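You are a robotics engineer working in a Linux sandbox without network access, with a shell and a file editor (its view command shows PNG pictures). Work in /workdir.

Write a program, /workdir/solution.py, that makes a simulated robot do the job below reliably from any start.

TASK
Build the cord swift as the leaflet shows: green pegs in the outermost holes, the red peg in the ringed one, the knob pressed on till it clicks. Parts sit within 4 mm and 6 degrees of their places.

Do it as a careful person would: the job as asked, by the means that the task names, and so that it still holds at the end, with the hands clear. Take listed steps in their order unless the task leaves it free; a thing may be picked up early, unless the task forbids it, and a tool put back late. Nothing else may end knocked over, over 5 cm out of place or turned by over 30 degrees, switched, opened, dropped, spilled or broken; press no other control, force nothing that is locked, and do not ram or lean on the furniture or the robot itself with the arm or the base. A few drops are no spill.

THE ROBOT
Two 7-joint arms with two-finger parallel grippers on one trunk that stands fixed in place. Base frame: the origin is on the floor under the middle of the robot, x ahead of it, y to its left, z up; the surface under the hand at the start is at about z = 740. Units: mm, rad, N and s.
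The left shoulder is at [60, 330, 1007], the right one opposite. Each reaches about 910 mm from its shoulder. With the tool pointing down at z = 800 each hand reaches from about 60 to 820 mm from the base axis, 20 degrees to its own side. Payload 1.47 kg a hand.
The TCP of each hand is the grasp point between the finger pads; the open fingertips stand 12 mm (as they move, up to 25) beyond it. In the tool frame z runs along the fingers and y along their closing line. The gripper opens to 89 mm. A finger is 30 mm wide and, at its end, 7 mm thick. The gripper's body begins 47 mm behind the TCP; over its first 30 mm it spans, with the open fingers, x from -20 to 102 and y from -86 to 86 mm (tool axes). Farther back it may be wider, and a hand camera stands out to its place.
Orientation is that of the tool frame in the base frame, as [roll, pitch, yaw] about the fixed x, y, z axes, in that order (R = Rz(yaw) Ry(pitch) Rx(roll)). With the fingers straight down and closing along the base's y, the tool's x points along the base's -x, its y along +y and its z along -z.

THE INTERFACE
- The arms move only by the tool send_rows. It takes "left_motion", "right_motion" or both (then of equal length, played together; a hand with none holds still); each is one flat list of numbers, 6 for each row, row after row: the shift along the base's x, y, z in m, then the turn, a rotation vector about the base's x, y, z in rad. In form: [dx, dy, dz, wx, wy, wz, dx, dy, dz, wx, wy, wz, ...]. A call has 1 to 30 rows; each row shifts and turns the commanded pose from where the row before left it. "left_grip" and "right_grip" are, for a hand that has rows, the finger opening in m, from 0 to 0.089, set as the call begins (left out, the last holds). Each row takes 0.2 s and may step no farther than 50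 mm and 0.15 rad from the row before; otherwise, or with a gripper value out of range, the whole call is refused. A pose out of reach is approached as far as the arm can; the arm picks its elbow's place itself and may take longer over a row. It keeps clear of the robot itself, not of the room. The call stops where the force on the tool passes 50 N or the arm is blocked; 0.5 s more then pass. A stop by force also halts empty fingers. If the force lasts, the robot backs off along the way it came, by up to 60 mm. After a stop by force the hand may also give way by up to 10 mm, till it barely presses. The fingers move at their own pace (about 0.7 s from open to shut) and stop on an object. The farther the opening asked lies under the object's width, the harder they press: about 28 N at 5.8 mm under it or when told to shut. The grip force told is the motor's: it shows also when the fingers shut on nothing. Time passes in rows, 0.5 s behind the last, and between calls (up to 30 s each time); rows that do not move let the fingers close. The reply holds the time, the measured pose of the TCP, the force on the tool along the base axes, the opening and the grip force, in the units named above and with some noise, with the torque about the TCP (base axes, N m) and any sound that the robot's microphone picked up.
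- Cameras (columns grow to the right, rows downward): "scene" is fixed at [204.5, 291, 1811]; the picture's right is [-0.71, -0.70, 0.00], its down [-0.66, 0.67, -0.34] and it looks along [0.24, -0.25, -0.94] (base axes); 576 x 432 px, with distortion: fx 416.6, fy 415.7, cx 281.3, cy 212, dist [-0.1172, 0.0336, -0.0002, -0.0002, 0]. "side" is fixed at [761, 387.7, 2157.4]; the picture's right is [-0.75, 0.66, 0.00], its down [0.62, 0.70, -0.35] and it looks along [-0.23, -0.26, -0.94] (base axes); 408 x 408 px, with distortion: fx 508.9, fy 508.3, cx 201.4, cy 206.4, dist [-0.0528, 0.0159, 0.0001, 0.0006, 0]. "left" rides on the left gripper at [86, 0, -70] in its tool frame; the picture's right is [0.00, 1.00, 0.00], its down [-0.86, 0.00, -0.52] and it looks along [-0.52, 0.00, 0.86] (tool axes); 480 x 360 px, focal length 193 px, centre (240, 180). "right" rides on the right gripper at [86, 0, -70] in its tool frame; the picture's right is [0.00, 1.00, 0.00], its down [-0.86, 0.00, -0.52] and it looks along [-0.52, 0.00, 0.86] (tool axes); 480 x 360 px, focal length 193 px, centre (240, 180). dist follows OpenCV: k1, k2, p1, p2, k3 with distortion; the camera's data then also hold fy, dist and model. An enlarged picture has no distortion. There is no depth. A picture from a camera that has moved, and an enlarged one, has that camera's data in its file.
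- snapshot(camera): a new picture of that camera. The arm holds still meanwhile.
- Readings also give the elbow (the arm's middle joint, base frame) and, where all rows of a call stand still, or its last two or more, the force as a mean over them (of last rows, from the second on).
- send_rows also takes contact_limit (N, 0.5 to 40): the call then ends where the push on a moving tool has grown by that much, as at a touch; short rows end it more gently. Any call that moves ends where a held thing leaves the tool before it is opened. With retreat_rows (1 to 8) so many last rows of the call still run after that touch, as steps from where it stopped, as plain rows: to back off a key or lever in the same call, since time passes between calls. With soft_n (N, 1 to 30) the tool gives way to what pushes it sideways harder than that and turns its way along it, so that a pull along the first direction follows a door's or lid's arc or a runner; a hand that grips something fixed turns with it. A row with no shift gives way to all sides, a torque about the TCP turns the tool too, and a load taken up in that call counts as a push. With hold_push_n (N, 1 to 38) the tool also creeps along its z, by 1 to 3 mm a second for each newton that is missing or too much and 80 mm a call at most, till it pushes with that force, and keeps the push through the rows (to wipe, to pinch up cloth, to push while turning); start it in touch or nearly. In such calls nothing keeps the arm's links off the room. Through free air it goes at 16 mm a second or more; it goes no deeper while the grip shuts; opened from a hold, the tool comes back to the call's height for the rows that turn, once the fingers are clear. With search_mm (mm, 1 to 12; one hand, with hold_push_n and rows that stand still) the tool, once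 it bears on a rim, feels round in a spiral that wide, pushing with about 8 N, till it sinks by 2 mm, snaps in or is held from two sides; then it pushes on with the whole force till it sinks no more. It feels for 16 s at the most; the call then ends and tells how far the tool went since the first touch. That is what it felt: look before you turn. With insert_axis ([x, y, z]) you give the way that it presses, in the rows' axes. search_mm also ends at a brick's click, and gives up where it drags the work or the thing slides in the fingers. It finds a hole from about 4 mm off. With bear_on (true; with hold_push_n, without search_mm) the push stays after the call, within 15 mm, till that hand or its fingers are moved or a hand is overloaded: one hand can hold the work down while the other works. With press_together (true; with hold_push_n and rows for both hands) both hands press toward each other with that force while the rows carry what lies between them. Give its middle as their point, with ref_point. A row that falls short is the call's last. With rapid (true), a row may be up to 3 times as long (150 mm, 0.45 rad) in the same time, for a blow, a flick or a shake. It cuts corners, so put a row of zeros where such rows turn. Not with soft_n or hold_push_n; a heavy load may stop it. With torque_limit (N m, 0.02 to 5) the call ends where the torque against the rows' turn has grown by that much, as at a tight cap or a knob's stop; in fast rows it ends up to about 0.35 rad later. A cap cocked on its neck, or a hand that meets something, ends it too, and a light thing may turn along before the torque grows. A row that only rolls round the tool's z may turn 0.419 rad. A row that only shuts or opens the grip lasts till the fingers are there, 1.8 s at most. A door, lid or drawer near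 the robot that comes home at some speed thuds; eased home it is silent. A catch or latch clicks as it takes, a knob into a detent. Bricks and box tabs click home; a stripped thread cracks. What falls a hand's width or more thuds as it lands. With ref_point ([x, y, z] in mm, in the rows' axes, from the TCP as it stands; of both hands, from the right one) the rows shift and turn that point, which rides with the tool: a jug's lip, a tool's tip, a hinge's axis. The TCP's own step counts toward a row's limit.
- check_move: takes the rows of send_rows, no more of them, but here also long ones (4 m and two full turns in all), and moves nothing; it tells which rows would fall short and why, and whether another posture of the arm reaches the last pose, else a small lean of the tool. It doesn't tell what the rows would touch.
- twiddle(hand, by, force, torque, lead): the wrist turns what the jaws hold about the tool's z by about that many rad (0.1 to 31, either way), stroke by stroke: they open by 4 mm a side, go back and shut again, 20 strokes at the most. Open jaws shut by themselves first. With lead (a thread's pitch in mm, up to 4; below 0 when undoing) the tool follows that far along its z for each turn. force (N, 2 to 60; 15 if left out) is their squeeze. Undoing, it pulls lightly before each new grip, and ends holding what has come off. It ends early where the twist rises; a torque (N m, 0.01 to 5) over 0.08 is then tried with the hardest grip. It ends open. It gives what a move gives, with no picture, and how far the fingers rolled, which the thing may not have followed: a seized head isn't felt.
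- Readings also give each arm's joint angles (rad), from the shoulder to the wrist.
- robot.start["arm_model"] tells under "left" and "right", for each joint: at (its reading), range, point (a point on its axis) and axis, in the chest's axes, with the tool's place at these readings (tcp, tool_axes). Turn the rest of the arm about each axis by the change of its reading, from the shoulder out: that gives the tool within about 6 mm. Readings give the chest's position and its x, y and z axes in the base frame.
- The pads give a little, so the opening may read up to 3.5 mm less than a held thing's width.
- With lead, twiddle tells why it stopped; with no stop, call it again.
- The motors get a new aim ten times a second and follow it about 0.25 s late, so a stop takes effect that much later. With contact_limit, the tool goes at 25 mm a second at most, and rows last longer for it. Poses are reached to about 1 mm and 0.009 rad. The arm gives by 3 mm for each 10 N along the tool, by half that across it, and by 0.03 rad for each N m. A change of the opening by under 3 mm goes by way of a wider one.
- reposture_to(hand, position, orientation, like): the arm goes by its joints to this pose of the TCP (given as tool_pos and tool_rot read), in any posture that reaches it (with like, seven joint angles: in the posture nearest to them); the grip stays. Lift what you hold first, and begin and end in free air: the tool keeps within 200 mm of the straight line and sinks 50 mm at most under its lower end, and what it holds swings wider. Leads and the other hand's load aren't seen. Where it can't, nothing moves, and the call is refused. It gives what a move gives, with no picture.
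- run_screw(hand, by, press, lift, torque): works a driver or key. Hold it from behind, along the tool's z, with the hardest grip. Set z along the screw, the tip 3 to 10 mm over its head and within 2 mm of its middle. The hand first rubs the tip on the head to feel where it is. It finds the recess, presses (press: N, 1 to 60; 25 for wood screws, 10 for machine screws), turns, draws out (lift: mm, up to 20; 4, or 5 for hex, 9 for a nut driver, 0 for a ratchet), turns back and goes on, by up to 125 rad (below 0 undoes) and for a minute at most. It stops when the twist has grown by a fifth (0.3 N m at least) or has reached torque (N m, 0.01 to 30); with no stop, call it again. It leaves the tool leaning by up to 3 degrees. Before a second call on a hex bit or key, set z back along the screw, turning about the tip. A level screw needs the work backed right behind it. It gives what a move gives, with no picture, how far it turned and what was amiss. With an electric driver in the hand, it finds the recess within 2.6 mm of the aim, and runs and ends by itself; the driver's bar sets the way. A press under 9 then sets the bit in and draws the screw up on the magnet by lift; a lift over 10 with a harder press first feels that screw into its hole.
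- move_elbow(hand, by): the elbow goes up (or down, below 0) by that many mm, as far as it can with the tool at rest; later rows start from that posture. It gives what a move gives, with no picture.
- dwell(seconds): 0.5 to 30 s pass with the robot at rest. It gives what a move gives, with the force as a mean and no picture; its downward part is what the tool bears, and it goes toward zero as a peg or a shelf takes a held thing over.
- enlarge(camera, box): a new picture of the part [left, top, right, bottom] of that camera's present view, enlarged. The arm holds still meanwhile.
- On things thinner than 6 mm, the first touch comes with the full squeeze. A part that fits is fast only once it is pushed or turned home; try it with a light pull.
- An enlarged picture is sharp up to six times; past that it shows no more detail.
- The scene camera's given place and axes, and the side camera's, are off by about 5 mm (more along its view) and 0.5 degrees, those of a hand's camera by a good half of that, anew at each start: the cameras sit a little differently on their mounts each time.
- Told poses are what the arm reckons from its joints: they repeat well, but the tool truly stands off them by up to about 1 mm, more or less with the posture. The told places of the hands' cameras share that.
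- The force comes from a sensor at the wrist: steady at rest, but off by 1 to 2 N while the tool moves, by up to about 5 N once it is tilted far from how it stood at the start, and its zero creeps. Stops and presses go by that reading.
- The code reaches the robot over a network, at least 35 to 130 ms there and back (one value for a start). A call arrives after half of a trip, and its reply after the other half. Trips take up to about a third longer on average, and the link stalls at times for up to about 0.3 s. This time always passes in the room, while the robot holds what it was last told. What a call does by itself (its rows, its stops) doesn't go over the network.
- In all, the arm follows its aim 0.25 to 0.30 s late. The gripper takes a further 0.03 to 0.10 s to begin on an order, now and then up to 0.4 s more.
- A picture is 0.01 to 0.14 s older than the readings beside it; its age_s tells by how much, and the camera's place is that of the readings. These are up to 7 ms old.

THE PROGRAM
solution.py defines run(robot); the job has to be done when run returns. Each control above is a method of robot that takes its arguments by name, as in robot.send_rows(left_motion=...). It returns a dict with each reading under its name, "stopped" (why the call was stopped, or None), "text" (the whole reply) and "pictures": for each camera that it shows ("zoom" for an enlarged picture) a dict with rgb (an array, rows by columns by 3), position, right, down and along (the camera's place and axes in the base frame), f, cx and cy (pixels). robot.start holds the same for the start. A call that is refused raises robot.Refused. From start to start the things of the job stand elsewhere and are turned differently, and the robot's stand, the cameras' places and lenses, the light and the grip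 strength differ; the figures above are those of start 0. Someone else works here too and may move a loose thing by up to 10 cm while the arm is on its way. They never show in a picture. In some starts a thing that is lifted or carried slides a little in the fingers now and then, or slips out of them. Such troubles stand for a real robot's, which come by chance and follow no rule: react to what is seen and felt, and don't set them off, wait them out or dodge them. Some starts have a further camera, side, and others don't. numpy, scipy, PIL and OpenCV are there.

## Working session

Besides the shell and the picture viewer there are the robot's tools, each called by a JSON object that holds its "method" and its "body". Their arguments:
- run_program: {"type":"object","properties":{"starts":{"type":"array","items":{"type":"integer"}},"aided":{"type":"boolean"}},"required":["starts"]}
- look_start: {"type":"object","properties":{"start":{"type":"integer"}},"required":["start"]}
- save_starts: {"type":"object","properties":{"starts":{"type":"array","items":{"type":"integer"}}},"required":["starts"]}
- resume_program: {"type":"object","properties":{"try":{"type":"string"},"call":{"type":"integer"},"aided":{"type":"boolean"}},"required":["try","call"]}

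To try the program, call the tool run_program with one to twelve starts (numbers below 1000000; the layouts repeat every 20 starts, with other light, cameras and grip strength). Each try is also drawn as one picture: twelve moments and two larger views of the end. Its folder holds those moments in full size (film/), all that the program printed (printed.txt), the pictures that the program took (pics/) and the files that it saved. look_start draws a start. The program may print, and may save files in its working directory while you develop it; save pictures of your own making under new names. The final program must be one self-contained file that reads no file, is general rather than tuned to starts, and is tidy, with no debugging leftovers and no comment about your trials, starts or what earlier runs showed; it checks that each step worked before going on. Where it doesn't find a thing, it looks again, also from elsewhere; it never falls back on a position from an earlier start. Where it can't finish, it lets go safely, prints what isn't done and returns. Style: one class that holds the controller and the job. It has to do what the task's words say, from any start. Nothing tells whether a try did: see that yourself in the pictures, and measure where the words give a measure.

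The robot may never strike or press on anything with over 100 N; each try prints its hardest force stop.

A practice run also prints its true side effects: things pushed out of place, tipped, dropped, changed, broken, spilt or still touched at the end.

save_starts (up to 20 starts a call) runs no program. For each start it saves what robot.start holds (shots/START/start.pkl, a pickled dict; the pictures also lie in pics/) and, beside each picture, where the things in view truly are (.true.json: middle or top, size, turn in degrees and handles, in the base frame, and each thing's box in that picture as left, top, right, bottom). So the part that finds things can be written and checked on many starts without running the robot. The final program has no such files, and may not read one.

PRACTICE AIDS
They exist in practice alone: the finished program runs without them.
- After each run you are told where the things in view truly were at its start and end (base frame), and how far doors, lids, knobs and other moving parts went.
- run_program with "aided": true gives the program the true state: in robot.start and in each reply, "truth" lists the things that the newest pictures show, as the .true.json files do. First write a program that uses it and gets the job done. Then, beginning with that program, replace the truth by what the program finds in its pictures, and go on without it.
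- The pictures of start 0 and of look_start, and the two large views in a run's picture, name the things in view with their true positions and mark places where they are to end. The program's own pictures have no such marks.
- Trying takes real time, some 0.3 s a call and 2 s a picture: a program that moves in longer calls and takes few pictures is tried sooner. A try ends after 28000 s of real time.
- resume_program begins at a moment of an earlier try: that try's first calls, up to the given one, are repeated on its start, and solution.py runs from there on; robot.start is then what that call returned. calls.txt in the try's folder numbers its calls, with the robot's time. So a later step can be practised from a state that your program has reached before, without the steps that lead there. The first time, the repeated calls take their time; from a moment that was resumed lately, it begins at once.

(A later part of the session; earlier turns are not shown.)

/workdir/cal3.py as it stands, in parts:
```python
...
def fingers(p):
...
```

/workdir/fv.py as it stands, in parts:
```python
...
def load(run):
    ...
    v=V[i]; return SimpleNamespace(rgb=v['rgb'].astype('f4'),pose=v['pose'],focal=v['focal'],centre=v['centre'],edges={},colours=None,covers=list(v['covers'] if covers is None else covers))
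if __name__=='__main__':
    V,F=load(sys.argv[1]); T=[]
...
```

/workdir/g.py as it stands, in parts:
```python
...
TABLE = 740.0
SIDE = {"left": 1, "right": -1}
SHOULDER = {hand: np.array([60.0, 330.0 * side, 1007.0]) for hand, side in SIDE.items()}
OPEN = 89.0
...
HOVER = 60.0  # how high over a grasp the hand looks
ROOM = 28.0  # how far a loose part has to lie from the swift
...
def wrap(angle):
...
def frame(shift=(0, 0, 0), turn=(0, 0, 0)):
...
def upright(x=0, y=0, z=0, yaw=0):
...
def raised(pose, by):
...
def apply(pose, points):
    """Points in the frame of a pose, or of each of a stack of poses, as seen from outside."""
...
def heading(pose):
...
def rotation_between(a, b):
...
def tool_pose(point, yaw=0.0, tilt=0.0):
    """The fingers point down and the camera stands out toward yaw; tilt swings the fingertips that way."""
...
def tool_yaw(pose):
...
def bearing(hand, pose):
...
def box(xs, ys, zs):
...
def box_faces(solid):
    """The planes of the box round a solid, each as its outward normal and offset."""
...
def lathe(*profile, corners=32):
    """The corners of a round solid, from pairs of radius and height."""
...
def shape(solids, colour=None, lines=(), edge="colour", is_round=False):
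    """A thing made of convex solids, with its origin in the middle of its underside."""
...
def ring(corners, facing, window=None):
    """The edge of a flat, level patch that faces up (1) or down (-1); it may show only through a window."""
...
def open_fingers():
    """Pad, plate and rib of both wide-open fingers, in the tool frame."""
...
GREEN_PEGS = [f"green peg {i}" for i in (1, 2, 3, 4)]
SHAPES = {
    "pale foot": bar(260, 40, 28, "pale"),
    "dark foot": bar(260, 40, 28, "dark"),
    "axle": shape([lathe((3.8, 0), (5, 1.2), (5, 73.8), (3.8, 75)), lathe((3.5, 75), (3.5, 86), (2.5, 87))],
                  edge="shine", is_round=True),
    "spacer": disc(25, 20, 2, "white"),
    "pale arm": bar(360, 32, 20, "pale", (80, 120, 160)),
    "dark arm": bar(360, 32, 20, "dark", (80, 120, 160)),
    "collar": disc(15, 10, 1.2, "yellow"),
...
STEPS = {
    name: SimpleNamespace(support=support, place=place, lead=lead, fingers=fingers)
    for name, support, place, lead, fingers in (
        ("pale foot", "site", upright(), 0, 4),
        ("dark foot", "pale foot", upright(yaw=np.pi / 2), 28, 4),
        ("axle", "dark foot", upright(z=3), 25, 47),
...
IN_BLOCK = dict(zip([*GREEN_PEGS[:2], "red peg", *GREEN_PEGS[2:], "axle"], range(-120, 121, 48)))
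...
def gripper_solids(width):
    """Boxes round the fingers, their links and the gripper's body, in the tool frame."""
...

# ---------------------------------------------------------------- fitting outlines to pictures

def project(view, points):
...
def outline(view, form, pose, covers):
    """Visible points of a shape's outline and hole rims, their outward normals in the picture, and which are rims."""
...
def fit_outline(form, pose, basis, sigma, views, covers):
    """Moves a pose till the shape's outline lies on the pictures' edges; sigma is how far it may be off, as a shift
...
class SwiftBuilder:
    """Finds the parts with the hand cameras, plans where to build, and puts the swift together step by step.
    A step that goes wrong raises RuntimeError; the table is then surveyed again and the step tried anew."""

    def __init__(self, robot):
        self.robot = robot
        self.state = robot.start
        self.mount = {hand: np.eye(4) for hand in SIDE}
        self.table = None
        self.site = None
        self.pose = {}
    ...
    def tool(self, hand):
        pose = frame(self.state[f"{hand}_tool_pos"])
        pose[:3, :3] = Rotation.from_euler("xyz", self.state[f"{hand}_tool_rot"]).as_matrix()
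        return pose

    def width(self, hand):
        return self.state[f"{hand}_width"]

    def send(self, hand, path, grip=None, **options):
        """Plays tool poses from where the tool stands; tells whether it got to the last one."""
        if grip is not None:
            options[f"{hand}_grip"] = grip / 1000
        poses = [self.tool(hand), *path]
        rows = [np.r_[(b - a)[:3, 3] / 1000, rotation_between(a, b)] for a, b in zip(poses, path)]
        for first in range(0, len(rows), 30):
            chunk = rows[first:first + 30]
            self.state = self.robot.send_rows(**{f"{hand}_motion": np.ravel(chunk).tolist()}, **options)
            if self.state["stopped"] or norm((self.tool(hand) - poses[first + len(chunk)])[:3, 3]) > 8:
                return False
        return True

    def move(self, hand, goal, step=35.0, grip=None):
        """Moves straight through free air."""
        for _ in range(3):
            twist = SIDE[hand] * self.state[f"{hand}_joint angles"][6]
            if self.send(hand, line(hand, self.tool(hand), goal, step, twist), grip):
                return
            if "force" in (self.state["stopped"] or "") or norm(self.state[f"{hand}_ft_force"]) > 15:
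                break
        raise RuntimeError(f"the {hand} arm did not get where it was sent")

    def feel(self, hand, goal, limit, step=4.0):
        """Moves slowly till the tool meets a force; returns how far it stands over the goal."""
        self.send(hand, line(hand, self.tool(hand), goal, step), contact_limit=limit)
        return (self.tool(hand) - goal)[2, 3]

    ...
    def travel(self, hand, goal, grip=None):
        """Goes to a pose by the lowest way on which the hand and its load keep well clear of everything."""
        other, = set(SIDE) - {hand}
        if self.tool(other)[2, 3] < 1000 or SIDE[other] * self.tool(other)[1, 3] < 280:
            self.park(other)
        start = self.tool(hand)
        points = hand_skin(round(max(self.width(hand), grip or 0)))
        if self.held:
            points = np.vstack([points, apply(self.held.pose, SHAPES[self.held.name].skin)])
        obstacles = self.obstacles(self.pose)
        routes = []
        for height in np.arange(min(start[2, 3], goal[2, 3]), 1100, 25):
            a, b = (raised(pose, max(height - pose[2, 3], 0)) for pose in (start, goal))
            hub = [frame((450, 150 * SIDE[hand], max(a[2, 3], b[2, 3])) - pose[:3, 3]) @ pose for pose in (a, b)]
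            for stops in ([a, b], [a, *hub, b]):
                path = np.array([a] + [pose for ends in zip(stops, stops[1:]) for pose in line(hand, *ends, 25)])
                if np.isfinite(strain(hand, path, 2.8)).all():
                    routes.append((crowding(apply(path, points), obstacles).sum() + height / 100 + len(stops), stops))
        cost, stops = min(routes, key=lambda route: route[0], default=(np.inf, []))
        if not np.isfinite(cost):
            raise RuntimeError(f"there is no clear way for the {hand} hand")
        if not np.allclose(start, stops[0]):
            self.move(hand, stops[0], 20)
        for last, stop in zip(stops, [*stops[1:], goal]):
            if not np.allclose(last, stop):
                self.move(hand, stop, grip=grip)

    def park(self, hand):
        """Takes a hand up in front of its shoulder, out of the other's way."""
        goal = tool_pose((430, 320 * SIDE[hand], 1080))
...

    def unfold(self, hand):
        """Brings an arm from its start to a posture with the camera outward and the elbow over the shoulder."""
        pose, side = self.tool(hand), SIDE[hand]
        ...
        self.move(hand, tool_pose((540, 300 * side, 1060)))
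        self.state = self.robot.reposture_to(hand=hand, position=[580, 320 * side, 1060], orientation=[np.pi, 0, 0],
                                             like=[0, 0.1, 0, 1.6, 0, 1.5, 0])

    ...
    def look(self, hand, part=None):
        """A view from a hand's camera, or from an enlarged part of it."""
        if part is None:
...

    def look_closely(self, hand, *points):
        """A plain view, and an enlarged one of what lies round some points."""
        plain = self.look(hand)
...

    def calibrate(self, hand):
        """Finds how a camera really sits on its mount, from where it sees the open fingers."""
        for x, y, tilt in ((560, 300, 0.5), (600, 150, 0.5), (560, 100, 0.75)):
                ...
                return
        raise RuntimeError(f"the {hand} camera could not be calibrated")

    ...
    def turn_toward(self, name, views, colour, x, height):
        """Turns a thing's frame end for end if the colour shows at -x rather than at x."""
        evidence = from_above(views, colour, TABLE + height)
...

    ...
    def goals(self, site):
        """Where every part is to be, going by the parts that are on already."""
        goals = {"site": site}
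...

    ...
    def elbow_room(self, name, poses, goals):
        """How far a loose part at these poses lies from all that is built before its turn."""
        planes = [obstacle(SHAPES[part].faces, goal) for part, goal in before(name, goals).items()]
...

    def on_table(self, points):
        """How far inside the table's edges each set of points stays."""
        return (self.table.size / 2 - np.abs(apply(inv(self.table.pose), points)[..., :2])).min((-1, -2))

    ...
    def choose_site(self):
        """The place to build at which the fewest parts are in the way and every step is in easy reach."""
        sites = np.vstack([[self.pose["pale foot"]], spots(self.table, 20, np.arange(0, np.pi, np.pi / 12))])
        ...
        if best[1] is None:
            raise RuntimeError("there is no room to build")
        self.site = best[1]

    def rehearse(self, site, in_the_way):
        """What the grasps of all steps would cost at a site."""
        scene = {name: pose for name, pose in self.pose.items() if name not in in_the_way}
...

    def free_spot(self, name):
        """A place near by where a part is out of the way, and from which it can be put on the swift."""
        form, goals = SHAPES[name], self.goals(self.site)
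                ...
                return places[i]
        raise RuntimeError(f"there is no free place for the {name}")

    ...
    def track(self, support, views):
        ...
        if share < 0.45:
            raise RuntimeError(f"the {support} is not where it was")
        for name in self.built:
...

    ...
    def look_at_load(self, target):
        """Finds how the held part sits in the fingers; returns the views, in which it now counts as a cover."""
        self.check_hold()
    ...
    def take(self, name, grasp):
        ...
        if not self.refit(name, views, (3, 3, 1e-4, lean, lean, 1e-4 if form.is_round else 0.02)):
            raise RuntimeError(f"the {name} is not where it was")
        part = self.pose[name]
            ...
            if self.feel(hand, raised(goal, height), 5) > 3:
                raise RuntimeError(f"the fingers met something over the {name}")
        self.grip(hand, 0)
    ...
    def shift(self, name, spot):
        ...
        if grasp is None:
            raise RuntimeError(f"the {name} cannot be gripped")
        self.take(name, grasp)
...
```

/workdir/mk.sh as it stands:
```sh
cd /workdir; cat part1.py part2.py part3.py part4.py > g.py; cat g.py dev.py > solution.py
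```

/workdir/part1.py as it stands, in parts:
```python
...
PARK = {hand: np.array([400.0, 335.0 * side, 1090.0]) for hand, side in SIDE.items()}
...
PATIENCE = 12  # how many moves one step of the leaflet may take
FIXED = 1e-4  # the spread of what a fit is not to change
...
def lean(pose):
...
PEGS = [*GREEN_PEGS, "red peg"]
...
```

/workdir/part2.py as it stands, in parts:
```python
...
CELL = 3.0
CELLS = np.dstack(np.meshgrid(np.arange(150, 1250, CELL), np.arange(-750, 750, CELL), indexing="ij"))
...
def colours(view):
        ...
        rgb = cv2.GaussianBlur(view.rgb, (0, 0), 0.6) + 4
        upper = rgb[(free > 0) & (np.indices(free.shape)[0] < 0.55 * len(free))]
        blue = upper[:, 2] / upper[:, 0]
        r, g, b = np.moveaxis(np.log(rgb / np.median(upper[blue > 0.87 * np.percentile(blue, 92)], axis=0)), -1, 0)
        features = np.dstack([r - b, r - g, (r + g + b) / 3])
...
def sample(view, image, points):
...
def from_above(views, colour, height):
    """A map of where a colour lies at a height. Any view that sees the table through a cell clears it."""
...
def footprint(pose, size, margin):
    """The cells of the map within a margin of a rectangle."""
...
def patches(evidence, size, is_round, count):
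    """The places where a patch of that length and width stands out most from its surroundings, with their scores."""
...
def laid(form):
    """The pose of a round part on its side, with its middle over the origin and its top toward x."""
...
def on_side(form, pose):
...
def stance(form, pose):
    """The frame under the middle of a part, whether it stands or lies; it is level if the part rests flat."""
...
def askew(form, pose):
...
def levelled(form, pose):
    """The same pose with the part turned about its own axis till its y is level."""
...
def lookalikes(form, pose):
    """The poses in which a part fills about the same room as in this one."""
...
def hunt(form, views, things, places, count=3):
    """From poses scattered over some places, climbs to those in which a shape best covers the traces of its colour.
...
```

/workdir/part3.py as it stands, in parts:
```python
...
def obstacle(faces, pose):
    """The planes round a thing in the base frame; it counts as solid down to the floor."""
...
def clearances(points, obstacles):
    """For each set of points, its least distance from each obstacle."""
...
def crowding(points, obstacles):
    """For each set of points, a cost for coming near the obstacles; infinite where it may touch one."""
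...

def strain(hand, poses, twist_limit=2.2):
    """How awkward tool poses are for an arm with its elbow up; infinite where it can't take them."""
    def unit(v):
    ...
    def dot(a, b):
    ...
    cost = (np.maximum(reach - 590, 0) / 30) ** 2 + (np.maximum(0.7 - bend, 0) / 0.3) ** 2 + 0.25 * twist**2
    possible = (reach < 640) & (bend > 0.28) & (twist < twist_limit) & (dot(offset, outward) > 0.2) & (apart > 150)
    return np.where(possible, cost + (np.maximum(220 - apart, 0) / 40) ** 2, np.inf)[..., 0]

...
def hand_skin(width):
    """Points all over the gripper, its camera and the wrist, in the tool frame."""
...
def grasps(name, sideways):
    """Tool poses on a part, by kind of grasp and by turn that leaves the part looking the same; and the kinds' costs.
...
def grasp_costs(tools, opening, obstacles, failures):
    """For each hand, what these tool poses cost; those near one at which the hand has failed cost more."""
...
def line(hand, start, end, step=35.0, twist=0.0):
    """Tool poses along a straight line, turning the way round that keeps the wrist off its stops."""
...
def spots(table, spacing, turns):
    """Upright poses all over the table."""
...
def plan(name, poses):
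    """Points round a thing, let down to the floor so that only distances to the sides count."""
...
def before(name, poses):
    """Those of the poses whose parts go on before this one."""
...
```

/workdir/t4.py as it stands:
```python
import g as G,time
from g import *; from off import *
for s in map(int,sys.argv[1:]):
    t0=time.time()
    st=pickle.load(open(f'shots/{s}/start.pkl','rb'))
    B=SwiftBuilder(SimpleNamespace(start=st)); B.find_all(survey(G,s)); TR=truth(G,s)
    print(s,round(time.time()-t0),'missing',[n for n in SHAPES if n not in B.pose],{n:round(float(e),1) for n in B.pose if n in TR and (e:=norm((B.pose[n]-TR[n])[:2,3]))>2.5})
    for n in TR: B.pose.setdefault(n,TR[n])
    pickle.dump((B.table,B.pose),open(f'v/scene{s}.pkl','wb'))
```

```bash
cd /workdir && sed -i 's/        upper = rgb\[(free > 0) & (np.indices(free.shape)\[0\] < 0.55 \* len(free))\]/        ahead = rgb[(free > 0) \& ((np.indices(free.shape)[0] < view.centre[1]) | (view.focal > 250))]/; s/blue = upper\[:, 2\] \/ upper\[:, 0\]/blue = ahead[:, 2] \/ ahead[:, 0]/; s/np.median(upper\[blue/np.median(ahead[blue/' part2.py && cat > part4.py <<'E'


# ---------------------------------------------------------------- the controller and the job

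class SwiftBuilder:
    """Finds the parts with the hand cameras, plans where to build, and puts the swift together step by step.
    A step that goes wrong raises RuntimeError; the table is then surveyed again and the step tried anew."""

    def __init__(self, robot):
        self.robot = robot
        self.state = robot.start
        self.mount = {}  # how each hand's camera sits off its told pose
        self.table = None
        self.site = None  # where the pale foot is to lie
        self.pose = {}
        self.built = []
        self.handled = set()  # parts that may lie anyhow after a mishap
        self.held = None
        self.heard = ""
        self.aim = None  # the hand at work and the pose that it is bound for
        self.failures = []
        self.tries = Counter()

    # ------------------------------------------------------------ moving

    def tool(self, hand):
        pose = frame(self.state[f"{hand}_tool_pos"])
        pose[:3, :3] = Rotation.from_euler("xyz", self.state[f"{hand}_tool_rot"]).as_matrix()
        return pose

    def width(self, hand):
        return self.state[f"{hand}_width"]

    def send(self, hand, path, grip=None, **options):
        """Plays tool poses from where the tool stands; tells whether it got to the last one."""
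        if grip is not None:
            options[f"{hand}_grip"] = grip / 1000
        poses = [self.tool(hand), *path]
        rows = [np.r_[(b - a)[:3, 3] / 1000, rotation_between(a, b)] for a, b in zip(poses, path)]
        for first in range(0, len(rows), 30):
            chunk = rows[first:first + 30]
            self.state = self.robot.send_rows(**{f"{hand}_motion": np.ravel(chunk).tolist()}, **options)
            self.heard += "".join(row for row in self.state["text"].splitlines() if row.startswith("heard"))
            if self.held and self.width(self.held.hand) < self.held.width - 5:
                name, self.held = self.held.name, None
                raise RuntimeError(f"the {name} has slipped out of the fingers")
            if self.state["stopped"] or norm((self.tool(hand) - poses[first + len(chunk)])[:3, 3]) > 8:
                return False
        return True

    def move(self, hand, goal, step=35.0, grip=None):
        """Moves straight through free air."""
        for _ in range(3):
            twist = SIDE[hand] * self.state[f"{hand}_joint angles"][6]
            if self.send(hand, line(hand, self.tool(hand), goal, step, twist), grip):
                return
            if "force" in (self.state["stopped"] or "") or norm(self.state[f"{hand}_ft_force"]) > 15:
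                break
        raise RuntimeError(f"the {hand} arm did not get where it was sent")

    def feel(self, hand, goal, limit, step=4.0):
        """Moves slowly till the tool meets a force; returns how far it stands over the goal."""
        self.send(hand, line(hand, self.tool(hand), goal, step), contact_limit=limit)
        return (self.tool(hand) - goal)[2, 3]

    def wiggle(self, hand, radius, **options):
        """Rubs round in a small circle, so that a part that bears on an edge finds its way in."""
        circle = lathe((radius, 0), corners=8)
        self.send(hand, [frame(shift) @ self.tool(hand) for shift in (*circle, circle[0], (0, 0, 0))], **options)

    def upthrust(self, hand):
        self.send(hand, [self.tool(hand)] * 3)
        return self.state[f"{hand}_ft_force"][2]

    def grip(self, hand, width):
        self.send(hand, [self.tool(hand)] * 4, width)

    def travel(self, hand, goal, grip=None):
        """Goes to a pose by the lowest way on which the hand and its load keep well clear of everything."""
        self.aim = hand, goal
        other, = set(SIDE) - {hand}
        if norm(self.tool(other)[:3, 3] - PARK[other]) > 30:
            self.park(other)
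        start = self.tool(hand)
        points = hand_skin(round(max(self.width(hand), grip or 0)))
        if self.held:
            points = np.vstack([points, apply(self.held.pose, SHAPES[self.held.name].skin)])
        obstacles = self.obstacles(self.pose)
        routes = []
        for height in np.arange(min(start[2, 3], goal[2, 3]), 1100, 25):
            a, b = (raised(pose, max(height - pose[2, 3], 0)) for pose in (start, goal))
            hub = [frame((480, 120 * SIDE[hand], max(a[2, 3], b[2, 3])) - pose[:3, 3]) @ pose for pose in (a, b)]
            for stops in ([a, b], [a, *hub, b]):
                path = np.array([a] + [pose for ends in zip(stops, stops[1:]) for pose in line(hand, *ends, 25)])
                if np.isfinite(strain(hand, path, 1)).all():
                    routes.append((crowding(apply(path, points), obstacles).sum() + height / 100 + len(stops), stops))
        cost, stops = min(routes, key=lambda route: route[0], default=(np.inf, []))
        if not np.isfinite(cost):
            raise RuntimeError(f"there is no clear way for the {hand} hand")
        if not np.allclose(start, stops[0]):
            self.move(hand, stops[0], 20)
        for last, stop in zip(stops, [*stops[1:], goal]):
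            if not np.allclose(last, stop):
                self.move(hand, stop, grip=grip)

    def park(self, hand):
        """Takes a hand up in front of its shoulder, out of the other's way."""
        pose = self.tool(hand)
        if pose[2, 3] < 950:
            self.send(hand, line(hand, pose, raised(pose, 960 - pose[2, 3]), 20))
        if norm(pose[:3, 3] - PARK[hand]) > 5:
            self.move(hand, tool_pose(PARK[hand]), grip=40)

    def unfold(self, hand):
        """Brings an arm from its start to a posture with the camera outward and the elbow over the shoulder."""
        pose, side = self.tool(hand), SIDE[hand]
        if abs(pose[1, 3]) > 400:
            turn = bearing(hand, pose)
            self.move(hand, frame((-50 * np.cos(turn), -50 * np.sin(turn), 20)) @ pose)
            pose = upright(yaw=-turn) @ self.tool(hand)
            pose[:3, 3] = 370, 330 * side, self.tool(hand)[2, 3]
            self.move(hand, pose)
        self.move(hand, tool_pose((400, 290 * side, 1080)))
        self.move(hand, tool_pose((540, 300 * side, 1060)))
        self.state = self.robot.reposture_to(hand=hand, position=[580, 320 * side, 1060], orientation=[np.pi, 0, 0],
                                             like=[0, 0.1, 0, 1.6, 0, 1.5, 0])

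    # ------------------------------------------------------------ seeing

    def look(self, hand, part=None):
        """A view from a hand's camera, or from an enlarged part of it."""
        if part is None:
            picture = self.robot.snapshot(camera=hand)["pictures"][hand]
        else:
            picture = self.robot.enlarge(camera=hand, box=part)["pictures"]["zoom"]
        pose = frame(picture["position"])
        pose[:3, :3] = Rotation.from_matrix(np.c_[picture["right"], picture["down"], picture["along"]]).as_matrix()
        return SimpleNamespace(rgb=np.float32(picture["rgb"]), pose=pose @ self.mount.get(hand, np.eye(4)),
                               focal=picture["f"], centre=np.array([picture["cx"], picture["cy"]]) - 0.5, edges={},
                               colours=None, covers=[(self.tool(hand), gripper_solids(self.width(hand)))])

    def look_closely(self, hand, points):
        """A plain view, and an enlarged one of what lies round some points."""
        plain = self.look(hand)
        pixels, depth = project(plain, points)
        reach = 18 * plain.focal / depth[:, None]
        low, high = (pixels - reach).min(0), (pixels + reach).max(0)
        half = np.clip(((high - low) / (8, 6)).max(), 14, 40) * np.array([4, 3])
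        middle = np.clip((low + high) / 2, half, plain.rgb.shape[1::-1] - half)
        return [plain, self.look(hand, [round(edge) for edge in (*middle - half, *middle + half)])]

    def calibrate(self, hand):
        """Finds how a camera really sits on its mount, from where it sees the open fingers."""
        for x, y, tilt in ((560, 300, 0.5), (600, 150, 0.5), (560, 100, 0.75)):
            self.move(hand, tool_pose((x, y * SIDE[hand], 1080), 0, tilt), grip=OPEN)
            self.grip(hand, OPEN)
            views = [self.look(hand, part) for part in ([80, 190, 200, 280], [280, 190, 400, 280])]
            tool = seen = self.tool(hand)
            for view in views:
                view.covers = [(tool, [box((-20, 20), (36 * s, 64 * s), (-60, -20)) for s in (1, -1)])]
            basis = tool @ frame((86, 0, -70), (0, -0.8, 0)) @ frame((0, 0, 100))
            for sigma in ((4, 4, 6, FIXED, FIXED, FIXED), (1, 1, 1, 0.005, 0.005, 0.005)):
                seen, share = fit_outline(open_fingers(), seen, basis, sigma, views, [])
            if share > 0.7:
                self.mount[hand] = inv(views[0].pose) @ tool @ inv(seen) @ views[0].pose
                return
        raise RuntimeError(f"the {hand} camera could not be calibrated")

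    def tour(self, points=None):
        """Views of the table from both hands, enlarged round some points if there are any. After each failure they
        are taken from a little elsewhere."""
        aside = (0, 50, -30)[len(self.failures) % 3]
        views = []
        for hand, side in SIDE.items():
            for x, y, tilt in ((400, 335, 0), (590, 290 - aside, 0.55), (540 - aside, 50, 0.25)):
                self.move(hand, tool_pose((x, y * side, 1085), 0, tilt), grip=OPEN)
                views.append(self.look(hand) if points is None else self.look_closely(hand, points)[1])
            self.park(hand)
        return views

    def covers(self, without=()):
        return [(pose, SHAPES[name].solids) for name, pose in self.pose.items()
                if name not in without and name != "leaflet"]

    def fit(self, name, pose, views, spread, loose=FIXED):
        """Fits a part's outline from a pose that may be off by spread in plan and by loose in height."""
        form = SHAPES[name]
        base = stance(form, pose)
        x, y, z = np.ptp(apply(inv(base) @ pose, form.corners), axis=0) / 2
        sigma = spread, spread, loose, loose / max(y, z), loose / max(x, z), spread / max(x, y)
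        return fit_outline(form, pose, base, sigma, views, self.covers([name]))

    def track(self, support, views, spread=4.0, turn=0.03):
        """Fits the feet or the arms anew as one cross; the rest moves along. Returns the outline's share found."""
        cross = [name for name in self.built if name.split()[-1] == support.split()[-1]]
        was = self.pose[support]
        local = {name: inv(was) @ self.pose[name] for name in cross}
        form = shape([apply(local[name], solid) for name in cross for solid in SHAPES[name].solids],
                     lines=[ring(apply(local[name], edge.corners), 1) for name in cross
                            for edge in SHAPES[name].lines if edge.facing > 0 and edge.window is None])
        riders = [name for name in self.built if list(STEPS).index(name) >= list(STEPS).index(cross[0])]
        pose, share = fit_outline(form, was, was, (spread, spread, FIXED, FIXED, FIXED, turn), views,
                                  self.covers(cross))
        for name in self.built if share > 0.35 else ():
            self.pose[name] = (pose @ inv(was) if name in riders else frame((pose - was)[:3, 3])) @ self.pose[name]
        return share

    # ------------------------------------------------------------ surveying

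    def survey(self):
        """Looks over the whole table, checks what is built, and finds everything else."""
        views = self.tour()
        if len(self.built) < 2:
            self.built, self.site = [], None
        for name, spread, turn in (("pale foot", 8, 0.06), ("pale arm", 3, 0.25)):
            if name in self.built:
                self.track(name, views, spread, turn)
        for name in ("knob", *PEGS):
            if name in self.built and self.fit(name, self.pose[name], views, 2)[1] < 0.3:
                self.built.remove(name)
        self.find_all(views)
        for name in self.to_do():
            if name in self.handled or name not in self.pose:
                self.search(name, views)

    def find_all(self, views):
        """Finds the table, the leaflet, the block and the parts that lie flat."""
        top = cv2.morphologyEx(np.uint8(from_above(views, "table", TABLE) > 0.5), cv2.MORPH_OPEN, np.ones((5, 5)))
        if self.table is None:
            _, labels, stats, _ = cv2.connectedComponentsWithStats(top)
            middle, size, angle = cv2.minAreaRect(np.float32(CELLS[labels == 1 + np.argmax(stats[1:, 4])]))
            quarters = round(angle / 90)
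            self.table = SimpleNamespace(pose=upright(*middle, TABLE, np.radians(angle - 90 * quarters)),
                                         size=np.roll(size, quarters))
        unclaimed = footprint(self.table.pose, self.table.size, 0)
        block = self.pose.get("block")
        self.pose = {name: pose for name, pose in self.pose.items() if name in (*self.built, "leaflet")}
        strip = from_above(views, "white", TABLE + 4) * np.roll(top, 15, axis=0) * unclaimed
        (front, score), = patches(strip, (420, 15 * CELL), False, 1)
        if score > 0.3:
            self.pose["leaflet"] = front @ upright(yaw=-np.pi / 2 * np.sign(heading(front))) @ upright(74)
        for name in sorted(("pale foot", "dark foot", "pale arm", "dark arm", "block", "spacer", "collar", "knob"),
                           key=self.handled.__contains__):
            for known, pose in self.pose.items():
                unclaimed &= ~footprint(pose, SHAPES[known].size, 3)
            if name not in self.built:
                self.find(name, views, unclaimed)
        if "dark arm" in self.pose and "dark arm" not in self.built:
            self.turn_toward("dark arm", views, "red", 80, 20)
        if "block" in self.pose:
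            if block is None:
                self.turn_toward("block", views, "green", -120, 90)
            elif self.pose["block"][:3, 0] @ block[:3, 0] < 0:
                self.pose["block"] = self.pose["block"] @ upright(yaw=np.pi)
            for name, x in IN_BLOCK.items():
                self.pose.setdefault(name, self.pose["block"] @ upright(x, 0, 8))

    def find(self, name, views, unclaimed):
        """Finds a thing that lies flat by its colour and size, then by its outline."""
        form = SHAPES[name]
        evidence = from_above(views, form.colour, TABLE + form.size[2] / 2) * unclaimed
        best = 0.1
        for pose, score in patches(evidence, form.size, form.is_round, 2):
            if score > 0.3:
                pose, share = self.fit(name, pose, views, 3)
                if score * share**2 > best:
                    best, self.pose[name] = score * share**2, pose

    def turn_toward(self, name, views, colour, x, height):
        """Turns a thing's frame end for end if the colour shows at -x rather than at x."""
        ends = [self.pose[name] @ upright(yaw=yaw) for yaw in (0, np.pi)]
        patch = box(np.arange(x - 12, x + 13, 3), np.arange(-12, 13, 3), (height,))
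        self.pose[name] = max(ends, key=lambda pose: sum(
            sample(view, colours(view)[colour], apply(pose, patch)[None]).sum() for view in views))

    def search(self, name, views):
        """Finds a part that may lie anyhow: it follows up the likeliest leads in enlarged views."""
        form = SHAPES[name]
        guesses = [self.pose.pop(name)] if name in self.pose else []
        if self.built and STEPS[name].support in self.built:
            guesses.append(self.goals(self.site)[name])
        places = spots(self.table, 10, [0])[:, :3, 3]
        leads = hunt(form, views, self.pose, places)
        leads += [(pose, self.fit(name, pose, views, 3, 3)[1] - 0.3) for pose in guesses]
        for lead, score in sorted(leads, key=lambda lead: -lead[1]):
            if score < 0.05:
                break
            middle, reach = (lead @ form.middle)[:3, 3], form.size.max() / 2 + 15
            close = self.tour(middle + box((-reach, reach), (-reach, reach), (0,)))
            found = hunt(form, close, self.pose, places[norm((places - middle)[:, :2], axis=1) < 50], 1)
            poses = [other for pose, score in found if score > 0.1 for other in lookalikes(form, levelled(form, pose))]
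            poses += [pose for pose in guesses if norm((pose - lead)[:2, 3]) < reach]
            pose, share = max((self.fit(name, pose, close, 3, 3) for pose in poses), default=(lead, 0),
                              key=lambda fit: fit[1] + 0.02 * fit[0][2, 2])
            if share > 0.5:
                self.pose[name] = self.settled(name, pose, close)
                if name == "dark arm":
                    self.turn_toward(name, close, "red", 80, 20)
                return

    def settled(self, name, pose, views):
        """A fitted pose made exact, if the part rests flat on the table."""
        form = SHAPES[name]
        pose = levelled(form, pose) if on_side(form, pose) else pose
        base = stance(form, pose)
        flat = upright(*base[:2, 3], TABLE, heading(base)) @ inv(base) @ pose
        if np.abs(apply(flat, form.corners) - apply(pose, form.corners)).max() < 4:
            return self.fit(name, flat, views, 2)[0]
        return pose

    # ------------------------------------------------------------ planning

    def obstacles(self, poses, without=None):
        """The table's top, walls along its far edge and its sides, and the things at these poses."""
        x, y = self.table.size / 2
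        room = [box((-2000, 2000), (-2000, 2000), (-1, 0)), box((x + 20, 2000), (-2000, 2000), (0, 2000)),
                box((-2000, 2000), (y + 3, 2000), (0, 2000)), box((-2000, 2000), (-2000, -y - 3), (0, 2000))]
        return np.array([obstacle(box_faces(solid), self.table.pose) for solid in room]
                        + [obstacle(SHAPES[name].faces, pose) for name, pose in poses.items() if name != without])

    def goals(self, site):
        """Where every part is to be, going by the parts that are on already."""
        goals = {"site": site}
        for name, step in STEPS.items():
            goals[name] = self.pose[name] if name in self.built else goals[step.support] @ step.place
        del goals["site"]
        return goals

    def choose_grasp(self, name, scene, goal):
        """The best hand, opening and tool poses on the part for taking it from the scene and leaving it at the goal."""
        form, obstacles = SHAPES[name], self.obstacles(scene, without=name)
        poses, costs = grasps(name, on_side(form, scene[name]))
        best = None
        for slack, penalty in ((13, 0), (6, 4)):
            opening = round(form.size[1]) + slack
            taking = grasp_costs(scene[name] @ poses, opening, obstacles, self.failures)
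            leaving = np.full(taking.shape, np.inf)
            kinds = np.isfinite(taking).any((0, 2))
            leaving[:, kinds] = grasp_costs(goal @ poses[kinds], opening, obstacles, self.failures)
            total = taking.min(2) + leaving.min(2) + costs + penalty
            i, kind = np.unravel_index(np.argmin(total), total.shape)
            if total[i, kind] < (best.cost if best else np.inf):
                best = SimpleNamespace(hand=list(SIDE)[i], opening=opening, cost=total[i, kind],
                                       take=poses[kind, taking[i, kind].argmin()],
                                       leave=poses[kind, leaving[i, kind].argmin()])
            if best and best.cost < 14:
                break
        return best

    def elbow_room(self, name, poses, goals):
        """How far a loose part at these poses lies from all that is built before its turn."""
        planes = [obstacle(SHAPES[part].faces, goal) for part, goal in before(name, goals).items()]
        return clearances(plan(name, poses), planes).min(-1) if planes else np.full(poses.shape[:-2], np.inf)

    def on_table(self, points):
        """How far inside the table's edges each set of points stays."""
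        return (self.table.size / 2 - np.abs(apply(inv(self.table.pose), points)[..., :2])).min((-1, -2))

    def loose(self):
        return [name for name in STEPS if name not in self.built and name not in IN_BLOCK and name in self.pose]

    def choose_site(self):
        """The place to build at which the fewest parts are in the way and every step is in easy reach."""
        foot = self.pose["pale foot"]
        sites = np.vstack([[upright(*foot[:2, 3], TABLE, heading(foot))],
                           spots(self.table, 20, np.arange(0, np.pi, np.pi / 12))])
        local = self.goals(upright())
        holes = apply(sites, np.array([local[name][:3, 3] for name in GREEN_PEGS]))
        spans = {hand: norm((sites[:, :3, 3] - SHOULDER[hand])[:, :2], axis=-1) for hand in SIDE}
        peg_hand = min(SIDE, key=lambda hand: norm(self.pose["block"][:3, 3] - SHOULDER[hand]))
        farthest = norm((holes - SHOULDER[peg_hand])[..., :2], axis=-1).max(1)
        keep = (np.maximum(*spans.values()) < 760) & (farthest < 800)
        costs = (sum(np.maximum(span - 600, 0) ** 2 for span in spans.values()) + np.maximum(farthest - 680, 0) ** 2)
        costs = costs / 5000 + 1.5 * (np.arange(len(sites)) > 0)
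        sites, costs = sites[keep], costs[keep]
        feet, arms = (np.hstack([plan(name, sites @ local[name]) for name in STEPS if kind in name])
                      for kind in ("foot", "arm"))
        fixed = self.obstacles({name: self.pose[name] for name in ("leaflet", "block") if name in self.pose})[1:]
        gaps = [self.on_table(feet), clearances(arms, fixed).min(1)]
        costs += sum(np.where(gap < 20, np.inf, np.maximum(60 - gap, 0) ** 2 / 800) for gap in gaps)
        goals = self.goals(upright(z=TABLE))
        room = {name: self.elbow_room(name, upright(z=TABLE) @ inv(sites) @ self.pose[name], goals)
                for name in self.loose()}
        for name, gap in room.items():
            costs += np.where(gap < ROOM, 4 if SHAPES[name].is_round else 6, np.maximum(50 - gap, 0) ** 2 / 500)
        best = (np.inf, None)
        for i in np.argsort(costs)[:25]:
            if costs[i] < best[0]:
                cost = costs[i] + self.rehearse(sites[i], [name for name, gap in room.items() if gap[i] < ROOM])
                best = min(best, (cost, sites[i]), key=lambda entry: entry[0])
        if best[1] is None:
            raise RuntimeError("there is no room to build")
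        self.site = best[1]

    def rehearse(self, site, in_the_way):
        """What the grasps of all steps would cost at a site."""
        scene = {name: pose for name, pose in self.pose.items() if name not in in_the_way}
        total = 0.0
        for name, goal in self.goals(site).items():
            if name in scene and not np.allclose(scene[name], goal):
                grasp = self.choose_grasp(name, scene, goal)
                total += 0.3 * grasp.cost if grasp else 100 if name in IN_BLOCK else 8
            scene[name] = goal
        return total

    def free_spot(self, name):
        """A place near by where a part is out of the way, and from which it can be put on the swift."""
        form, goals = SHAPES[name], self.goals(self.site)
        if name in IN_BLOCK:
            places = spots(self.table, 30, np.arange(0, 2 * np.pi, np.pi / 6)) @ laid(form)
        else:
            places = spots(self.table, 20, [0] if form.is_round else np.arange(0, np.pi, np.pi / 12))
        points = plan(name, places)
        others = clearances(points, self.obstacles(self.pose, without=name)[1:]).min(1)
        gap = np.minimum.reduce([others, self.elbow_room(name, places, goals) - 10, self.on_table(points) + 10])
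        far = np.min([norm((places[:, :3, 3] - shoulder)[:, :2], axis=-1) for shoulder in SHOULDER.values()], axis=0)
        costs = (np.where(gap < 22, np.inf, np.maximum(60 - gap, 0) ** 2 / 300) + np.maximum(far - 620, 0) ** 2 / 3000
                 + norm((places - self.pose[name])[:, :3, 3], axis=-1) / 200)
        options = []
        for i in np.argsort(costs)[:min(np.isfinite(costs).sum(), 150)]:
            if (there := self.choose_grasp(name, self.pose, places[i])) and (onward := self.choose_grasp(
                    name, {**self.pose, **before(name, goals), name: places[i]}, goals[name])):
                options.append((costs[i] + 0.3 * (there.cost + onward.cost), i))
                if len(options) == 12:
                    break
        if not options:
            raise RuntimeError(f"there is no free place for the {name}")
        return places[min(options)[1]]

    # ------------------------------------------------------------ handling

    def grab(self, name, grasp):
        """Looks at a part from close by and shuts the fingers on it. Gives up if it lies the other way round."""
        hand, form, pose = grasp.hand, SHAPES[name], self.pose[name]
        self.handled.add(name)
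        goal = pose @ grasp.take
        standing = name in IN_BLOCK and not on_side(form, pose)
        self.travel(hand, raised(goal, max(HOVER, (900 - goal[2, 3]) * standing)), grasp.opening)
        views = self.look_closely(hand, apply(pose, box((0,), (0,), (form.size[2] / 2 * standing, form.size[2]))))
        poses = lookalikes(form, pose) if name in IN_BLOCK and not standing else [pose]
        part, share = max((self.fit(name, pose, views, 3, 0.7 if askew(form, pose) else FIXED) for pose in poses),
                          key=lambda fit: fit[1])
        if share < 0.5:
            raise RuntimeError(f"the {name} is not where it was")
        if part[:3, 2] @ pose[:3, 2] < 0:
            self.pose[name] = levelled(form, part)
            return False
        self.pose[name] = part
        self.aim = hand, goal
        goal[:3, :3] = (upright(yaw=wrap(tool_yaw(part @ grasp.take) - tool_yaw(goal))) @ goal)[:3, :3]
        goal[:3, 3] = (part @ grasp.take)[:3, 3]
        self.move(hand, raised(goal, 45))
        for height in (8, 0):
            if self.feel(hand, raised(goal, height), 4) > 3:
                raise RuntimeError(f"the fingers met something over the {name}")
        self.grip(hand, 0)
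        if not form.size[1] - 5 < self.width(hand) < form.size[1] + 3:
            self.grip(hand, grasp.opening)
            raise RuntimeError(f"the fingers did not get hold of the {name}")
        off = (inv(self.tool(hand)) @ goal)[:3, 3] * (1, 0, 1)
        self.held = SimpleNamespace(hand=hand, name=name, pose=frame(off) @ inv(grasp.take), width=self.width(hand),
                                    opening=grasp.opening, origin=self.pose.pop(name), depth=20 * standing)
        return True

    def look_at_load(self, target):
        """Finds how the held part sits in the fingers; returns the views, in which it now counts as a cover."""
        held, tool = self.held, self.tool(self.held.hand)
        form, pose = SHAPES[held.name], tool @ held.pose
        views = self.look_closely(held.hand, np.vstack([target, apply(pose, box((0,), (0,), (0, 20)))]))
        best = 0.4
        for sigma in ((2, 0.3, 2, 0.004, 0.03, 0.004), (5, 0.5, 5, 0.01, 0.12, 0.01)):
            seen, share = fit_outline(form, pose, tool @ frame((0, 0, 15)), sigma, views, [])
            if share > best + 0.05:
                best, held.pose = share, inv(tool) @ seen
            if best > 0.75:
                break
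        for view in views:
            view.covers.append((tool @ held.pose, form.solids))
        return views

    def press(self, goal):
        """Pushes the held part down onto its seat, which the tool reaches at the goal; tells whether it got there."""
        hand, name = self.held.hand, self.held.name
        self.heard = ""
        push = 15 if name == "knob" else 3.5
        short = self.feel(hand, raised(goal, -3), push) - 3
        for radius in (1.2, 2.2):
            if short > 2 and "snap" not in self.heard:
                self.wiggle(hand, radius, hold_push_n=4, insert_axis=[0, 0, -1])
                short = self.feel(hand, raised(goal, -3), push) - 3
        return "snap" in self.heard or short < (1 if name == "knob" else 4.5)

    def slip_in(self, goal):
        """Lets the held peg into its hole with next to no push, which would tip the arms; tells whether it is in."""
        hand = self.held.hand
        free = self.upthrust(hand)
        self.feel(hand, raised(goal, 4), 2.5, 2.5)
        for radius in (1.2, 2.2):
            if self.upthrust(hand) > free + 0.6:
                self.wiggle(hand, radius)
        return self.feel(hand, raised(goal, 1), 2.5, 1.5) < 2.5 and self.upthrust(hand) < free + 1.5

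    def leave(self, place, support=None, lead=0):
        """Lifts the held part, carries it and sets it down. place is its pose on the support, or in the base frame;
        lead is how far it slides in there."""
        hand, name = self.held.hand, self.held.name

        def goal(height):
            return raised((self.pose[support] if support else np.eye(4)) @ place @ inv(self.held.pose), height)

        self.move(hand, raised(self.tool(hand), HOVER), 10)
        for _ in range(3):
            self.travel(hand, goal(lead + 30))
            views = self.look_at_load((goal(lead) @ self.held.pose)[:3, 3])
            if support:
                if self.track(support, views) < 0.45 and self.track(support, views, 10, 0.1) < 0.45:
                    raise RuntimeError(f"the {support} is not where it was")
                self.pose[support] = self.fit(support, self.pose[support], views, 0.8)[0]
            self.move(hand, goal(lead + 12))
            for height in (lead + 6, lead + 1.5):
                self.feel(hand, goal(height), 3.5)
            if self.seat(goal(0)) if lead else self.feel(hand, goal(-3), 3.5) < 9:
                self.let_go(goal(0) @ self.held.pose)
                return
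            self.move(hand, goal(lead + 12), 10)
        raise RuntimeError(f"the {name} does not go into its place")

    def seat(self, goal):
        on_arms = self.held.name in PEGS and (goal @ self.held.pose)[2, 3] > TABLE + 30
        return self.slip_in(goal) if on_arms else self.press(goal)

    def let_go(self, pose):
        """Opens the fingers, lifts the hand, and makes sure that the part has stayed at the pose."""
        held, self.held = self.held, None
        hand, name, form = held.hand, held.name, SHAPES[held.name]
        self.pose[name] = pose
        self.grip(hand, held.opening)
        self.move(hand, raised(self.tool(hand), HOVER), 12)
        views = self.look_closely(hand, apply(pose, box((0,), (0,), (0, form.size[2]))))
        seen, share = self.fit(name, pose, views, 4 if on_side(form, pose) else 1.5, 2 if name in PEGS else FIXED)
        if share < 0.45 or abs((seen - pose)[2, 3]) > 4:
            raise RuntimeError(f"the {name} has not stayed where it was put")
        self.pose[name] = self.settled(name, seen, views) if on_side(form, pose) else upright(
            *seen[:2, 3], pose[2, 3], heading(seen))

    def shift(self, name, spot):
        """Moves a part to a spot on the table."""
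        grasp = self.choose_grasp(name, self.pose, spot)
        if grasp is None:
            raise RuntimeError(f"the {name} cannot be gripped")
        if self.grab(name, grasp):
            self.leave(spot @ grasp.leave @ inv(grasp.take))
            if name not in IN_BLOCK:
                self.handled.remove(name)

    def stand_clear(self):
        """Puts what is held back, or else sets it down where it is, and takes both hands away."""
        try:
            if self.held:
                self.leave(self.held.origin, lead=self.held.depth)
        except (RuntimeError, self.robot.Refused) as trouble:
            print(f"Trouble: {trouble}")
        if self.held:
            held, self.held = self.held, None
            self.feel(held.hand, raised(self.tool(held.hand), TABLE - self.tool(held.hand)[2, 3]), 3)
            self.grip(held.hand, held.opening)
        for hand in sorted(self.mount, key=lambda hand: self.tool(hand)[2, 3]):
            self.park(hand)

    # ------------------------------------------------------------ the job

    def to_do(self):
        """The steps that are left, up to one that has to be given up; of the pegs, each is given up by itself."""
        steps = []
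        for name in STEPS:
            if name not in self.built and self.tries[name] < PATIENCE:
                steps.append(name)
            elif name not in self.built and name not in PEGS:
                break
        return steps

    def advance(self, name):
        """Puts a part on, or first moves one that is in the way or lies where it can't be taken from."""
        self.tries[name] += 1
        for needed in (name, *["block"] * (self.site is None)):
            if needed not in self.pose:
                self.tries[name] += 2
                raise RuntimeError(f"the {needed} was not found")
        if self.site is None:
            self.choose_site()
        form, step, goals = SHAPES[name], STEPS[name], self.goals(self.site)
        standing = {part: goals[part] for part in [*self.built, name]}
        for part in sorted(self.loose(), key=lambda part: -self.pose[part][2, 3]):
            if part != name and (askew(SHAPES[part], self.pose[part])
                                 or self.elbow_room(part, self.pose[part], standing) < ROOM - 6):
                self.shift(part, self.free_spot(part))
                return
        off = inv(goals[name]) @ self.pose[name]
        over_place = (norm(off[:2, 3]) < 5 and off[2, 3] < step.lead + 2 and lean(off) < 0.15
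                      and (form.is_round or abs(off[1, 0]) < 0.1))
        if step.support == "site":
            if not over_place:
                self.shift(name, self.site)
                return
        elif not (grasp := self.choose_grasp(name, self.pose, goals[name])):
            self.shift(name, self.free_spot(name))
            return
        elif not self.grab(name, grasp):
            return
        elif over_place and self.seat(raised(self.tool(grasp.hand), -off[2, 3])):
            self.let_go(goals[name] @ upright(yaw=heading(off)))
        else:
            self.leave(step.place @ grasp.leave @ inv(grasp.take), step.support, step.lead)
        self.built.append(name)
        if "pop" in self.heard and "knob" in self.built[:-1]:
            self.heard = ""
            self.built.remove("knob")
            raise RuntimeError("the knob has come off")

    def run(self):
        for _ in range(30):
            try:
                self.stand_clear()
                for hand in SIDE:
                    if hand not in self.mount:
                        self.unfold(hand)
                        self.calibrate(hand)
                        self.park(hand)
                self.survey()
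                if not self.to_do():
                    break
                while self.to_do():
                    self.advance(self.to_do()[0])
            except (RuntimeError, self.robot.Refused) as trouble:
                print(f"Trouble: {trouble}")
                self.failures += [self.aim] if self.aim else []
        missing = [name for name in STEPS if name not in self.built]
        print(f"Not put on: {', '.join(missing)}." if missing else "The swift is built.")


def run(robot):
    SwiftBuilder(robot).run()
E
python - <<'E'
s=open('/workdir/part3.py').read()
def rep(a,b):
    global s
    assert s.count(a)==1,(s.count(a),a)
    s=s.replace(a,b)
rep('''def strain(hand, poses, twist_limit=2.2):
    """How awkward tool poses are for an arm with its elbow up; infinite where it can't take them."""''','''def strain(hand, poses, leeway=0):
    """How awkward tool poses are for an arm with its elbow up; infinite where it can't take them, or where they come
    too near the other, parked arm. With leeway, the limits are a little wider."""''')
rep('''    possible = (reach < 640) & (bend > 0.28) & (twist < twist_limit) & (dot(offset, outward) > 0.2) & (apart > 150)
''','''    possible = ((reach < 640 + 5 * leeway) & (bend > 0.28 - 0.08 * leeway) & (twist < 2.2 + 0.6 * leeway)
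                & (dot(offset, outward) > 0.2 - 0.2 * leeway) & (apart > 150 - 20 * leeway))
''')
open('/workdir/part3.py','w').write(s)
E
cat > t5.py <<'E'
# planner dry run
import g as G,time
from g import *; from off import *
COL={'pale':(120,190,230),'dark':(40,60,110),'white':(200,200,200),'green':(0,160,0),'red':(0,0,255),'yellow':(0,200,255),'wood':(100,150,180),'steel':(90,90,90)}
def P(p): return np.c_[200-p[:,1]*.3,330-p[:,0]*.3].round().astype('i4')
def show(im,poses,fill=True):
    for n,T in sorted(poses.items(),key=lambda t:t[1][2,3]):
        q=cv2.convexHull(P(apply(T,np.vstack(SHAPES[n].solids))))
        cv2.fillPoly(im,[q],COL[SHAPES[n].colour]) if fill else cv2.polylines(im,[q],True,(255,0,255) if fill is False else (255,0,0))
class Dry(SwiftBuilder):
    def tool(s,h): return s.T[h].copy()
    def width(s,h): return s.W[h]
    def send(s,h,path,grip=None,**k): s.T[h]=path[-1]; s.W[h]=grip or s.W[h]; return True
    def move(s,h,goal,step=35,grip=None): s.send(h,[goal],grip)
    def upthrust(s,h): return 0
    def grip(s,h,w): s.W[h]=w or s.w
    def fit(s,n,p,*a): return p,1
    def track(s,*a): return 1
    def look_at_load(s,*a): return []
    def look_closely(s,*a): return []
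    def grab(s,n,g):
        s.w=SHAPES[n].size[1]; s.out+=f" {n[0]}{n.split()[-1][:2]}:{g.hand[0]}{g.cost:.0f}/t{lean(s.pose[n]@g.take@np.diag([1,-1,-1,1])):.2f}".replace('0.','.').replace('/t.00',''); return super().grab(n,g)
    def shift(s,n,spot):
        s.out+=' MOVE'; super().shift(n,spot)
        if n!='pale foot': show(s.im,{n:spot},0)
def make(s):
    B=Dry.__new__(Dry); B.T={h:tool_pose(PARK[h]) for h in SIDE}; B.W={h:40 for h in SIDE}; B.out=''
    SwiftBuilder.__init__(B,SimpleNamespace(start={})); B.table,B.pose=pickle.load(open(f'v/scene{s}.pkl','rb'))
    B.im=im=np.full((290,400,3),255,'u1'); x,y=B.table.size/2
    cv2.polylines(im,[cv2.convexHull(P(apply(B.table.pose,box((-x,x),(-y,y),(0,)))))],True,(0,0,0)); show(im,B.pose); cv2.putText(im,str(s),(5,20),0,.7,(0,0,0),2)
    return B
if __name__=='__main__':
  for s in map(int,sys.argv[1:]):
    t0=time.time(); B=make(s); t1=0
    try:
        B.choose_site(); t1=time.time()-t0
        while B.to_do(): B.advance(B.to_do()[0])
    except RuntimeError as e: B.out+=' FAIL '+str(e)
    if B.site is not None: show(B.im,B.goals(B.site),False)
    print(s,round(t1),round(time.time()-t0),B.out,flush=True); cv2.imwrite(f'v/p{s}.png',B.im)
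E
sh mk.sh; export OMP_NUM_THREADS=1; (python t4.py 0 1 2 3 4 5 6 7 8 9 > v/o1.txt 2>&1 &  python t4.py 10 11 12 13 14 15 16 17 18 19 > v/o2.txt 2>&1; wait); cat v/o1.txt v/o2.txt | cut -c1-200
```

```text
0 8 missing ['collar'] {}
1 7 missing [] {}
2 7 missing [] {'knob': 2.7}
3 7 missing [] {'pale arm': 2.6, 'spacer': 2.5, 'collar': 3.1}
4 8 missing [] {'knob': 3.0}
5 7 missing [] {}
6 7 missing [] {}
7 8 missing [] {}
8 8 missing [] {}
9 8 missing [] {}
10 8 missing [] {}
11 8 missing [] {'leaflet': 3.2}
12 8 missing [] {}
13 8 missing [] {'dark arm': 2.8, 'knob': 2.8, 'green peg 4': 2.7}
14 8 missing [] {}
15 8 missing [] {}
16 7 missing [] {'knob': 3.1, 'green peg 1': 2.9, 'green peg 2': 3.0}
17 8 missing [] {}
18 8 missing [] {}
19 8 missing [] {'leaflet': 4.4, 'knob': 3.5}
```

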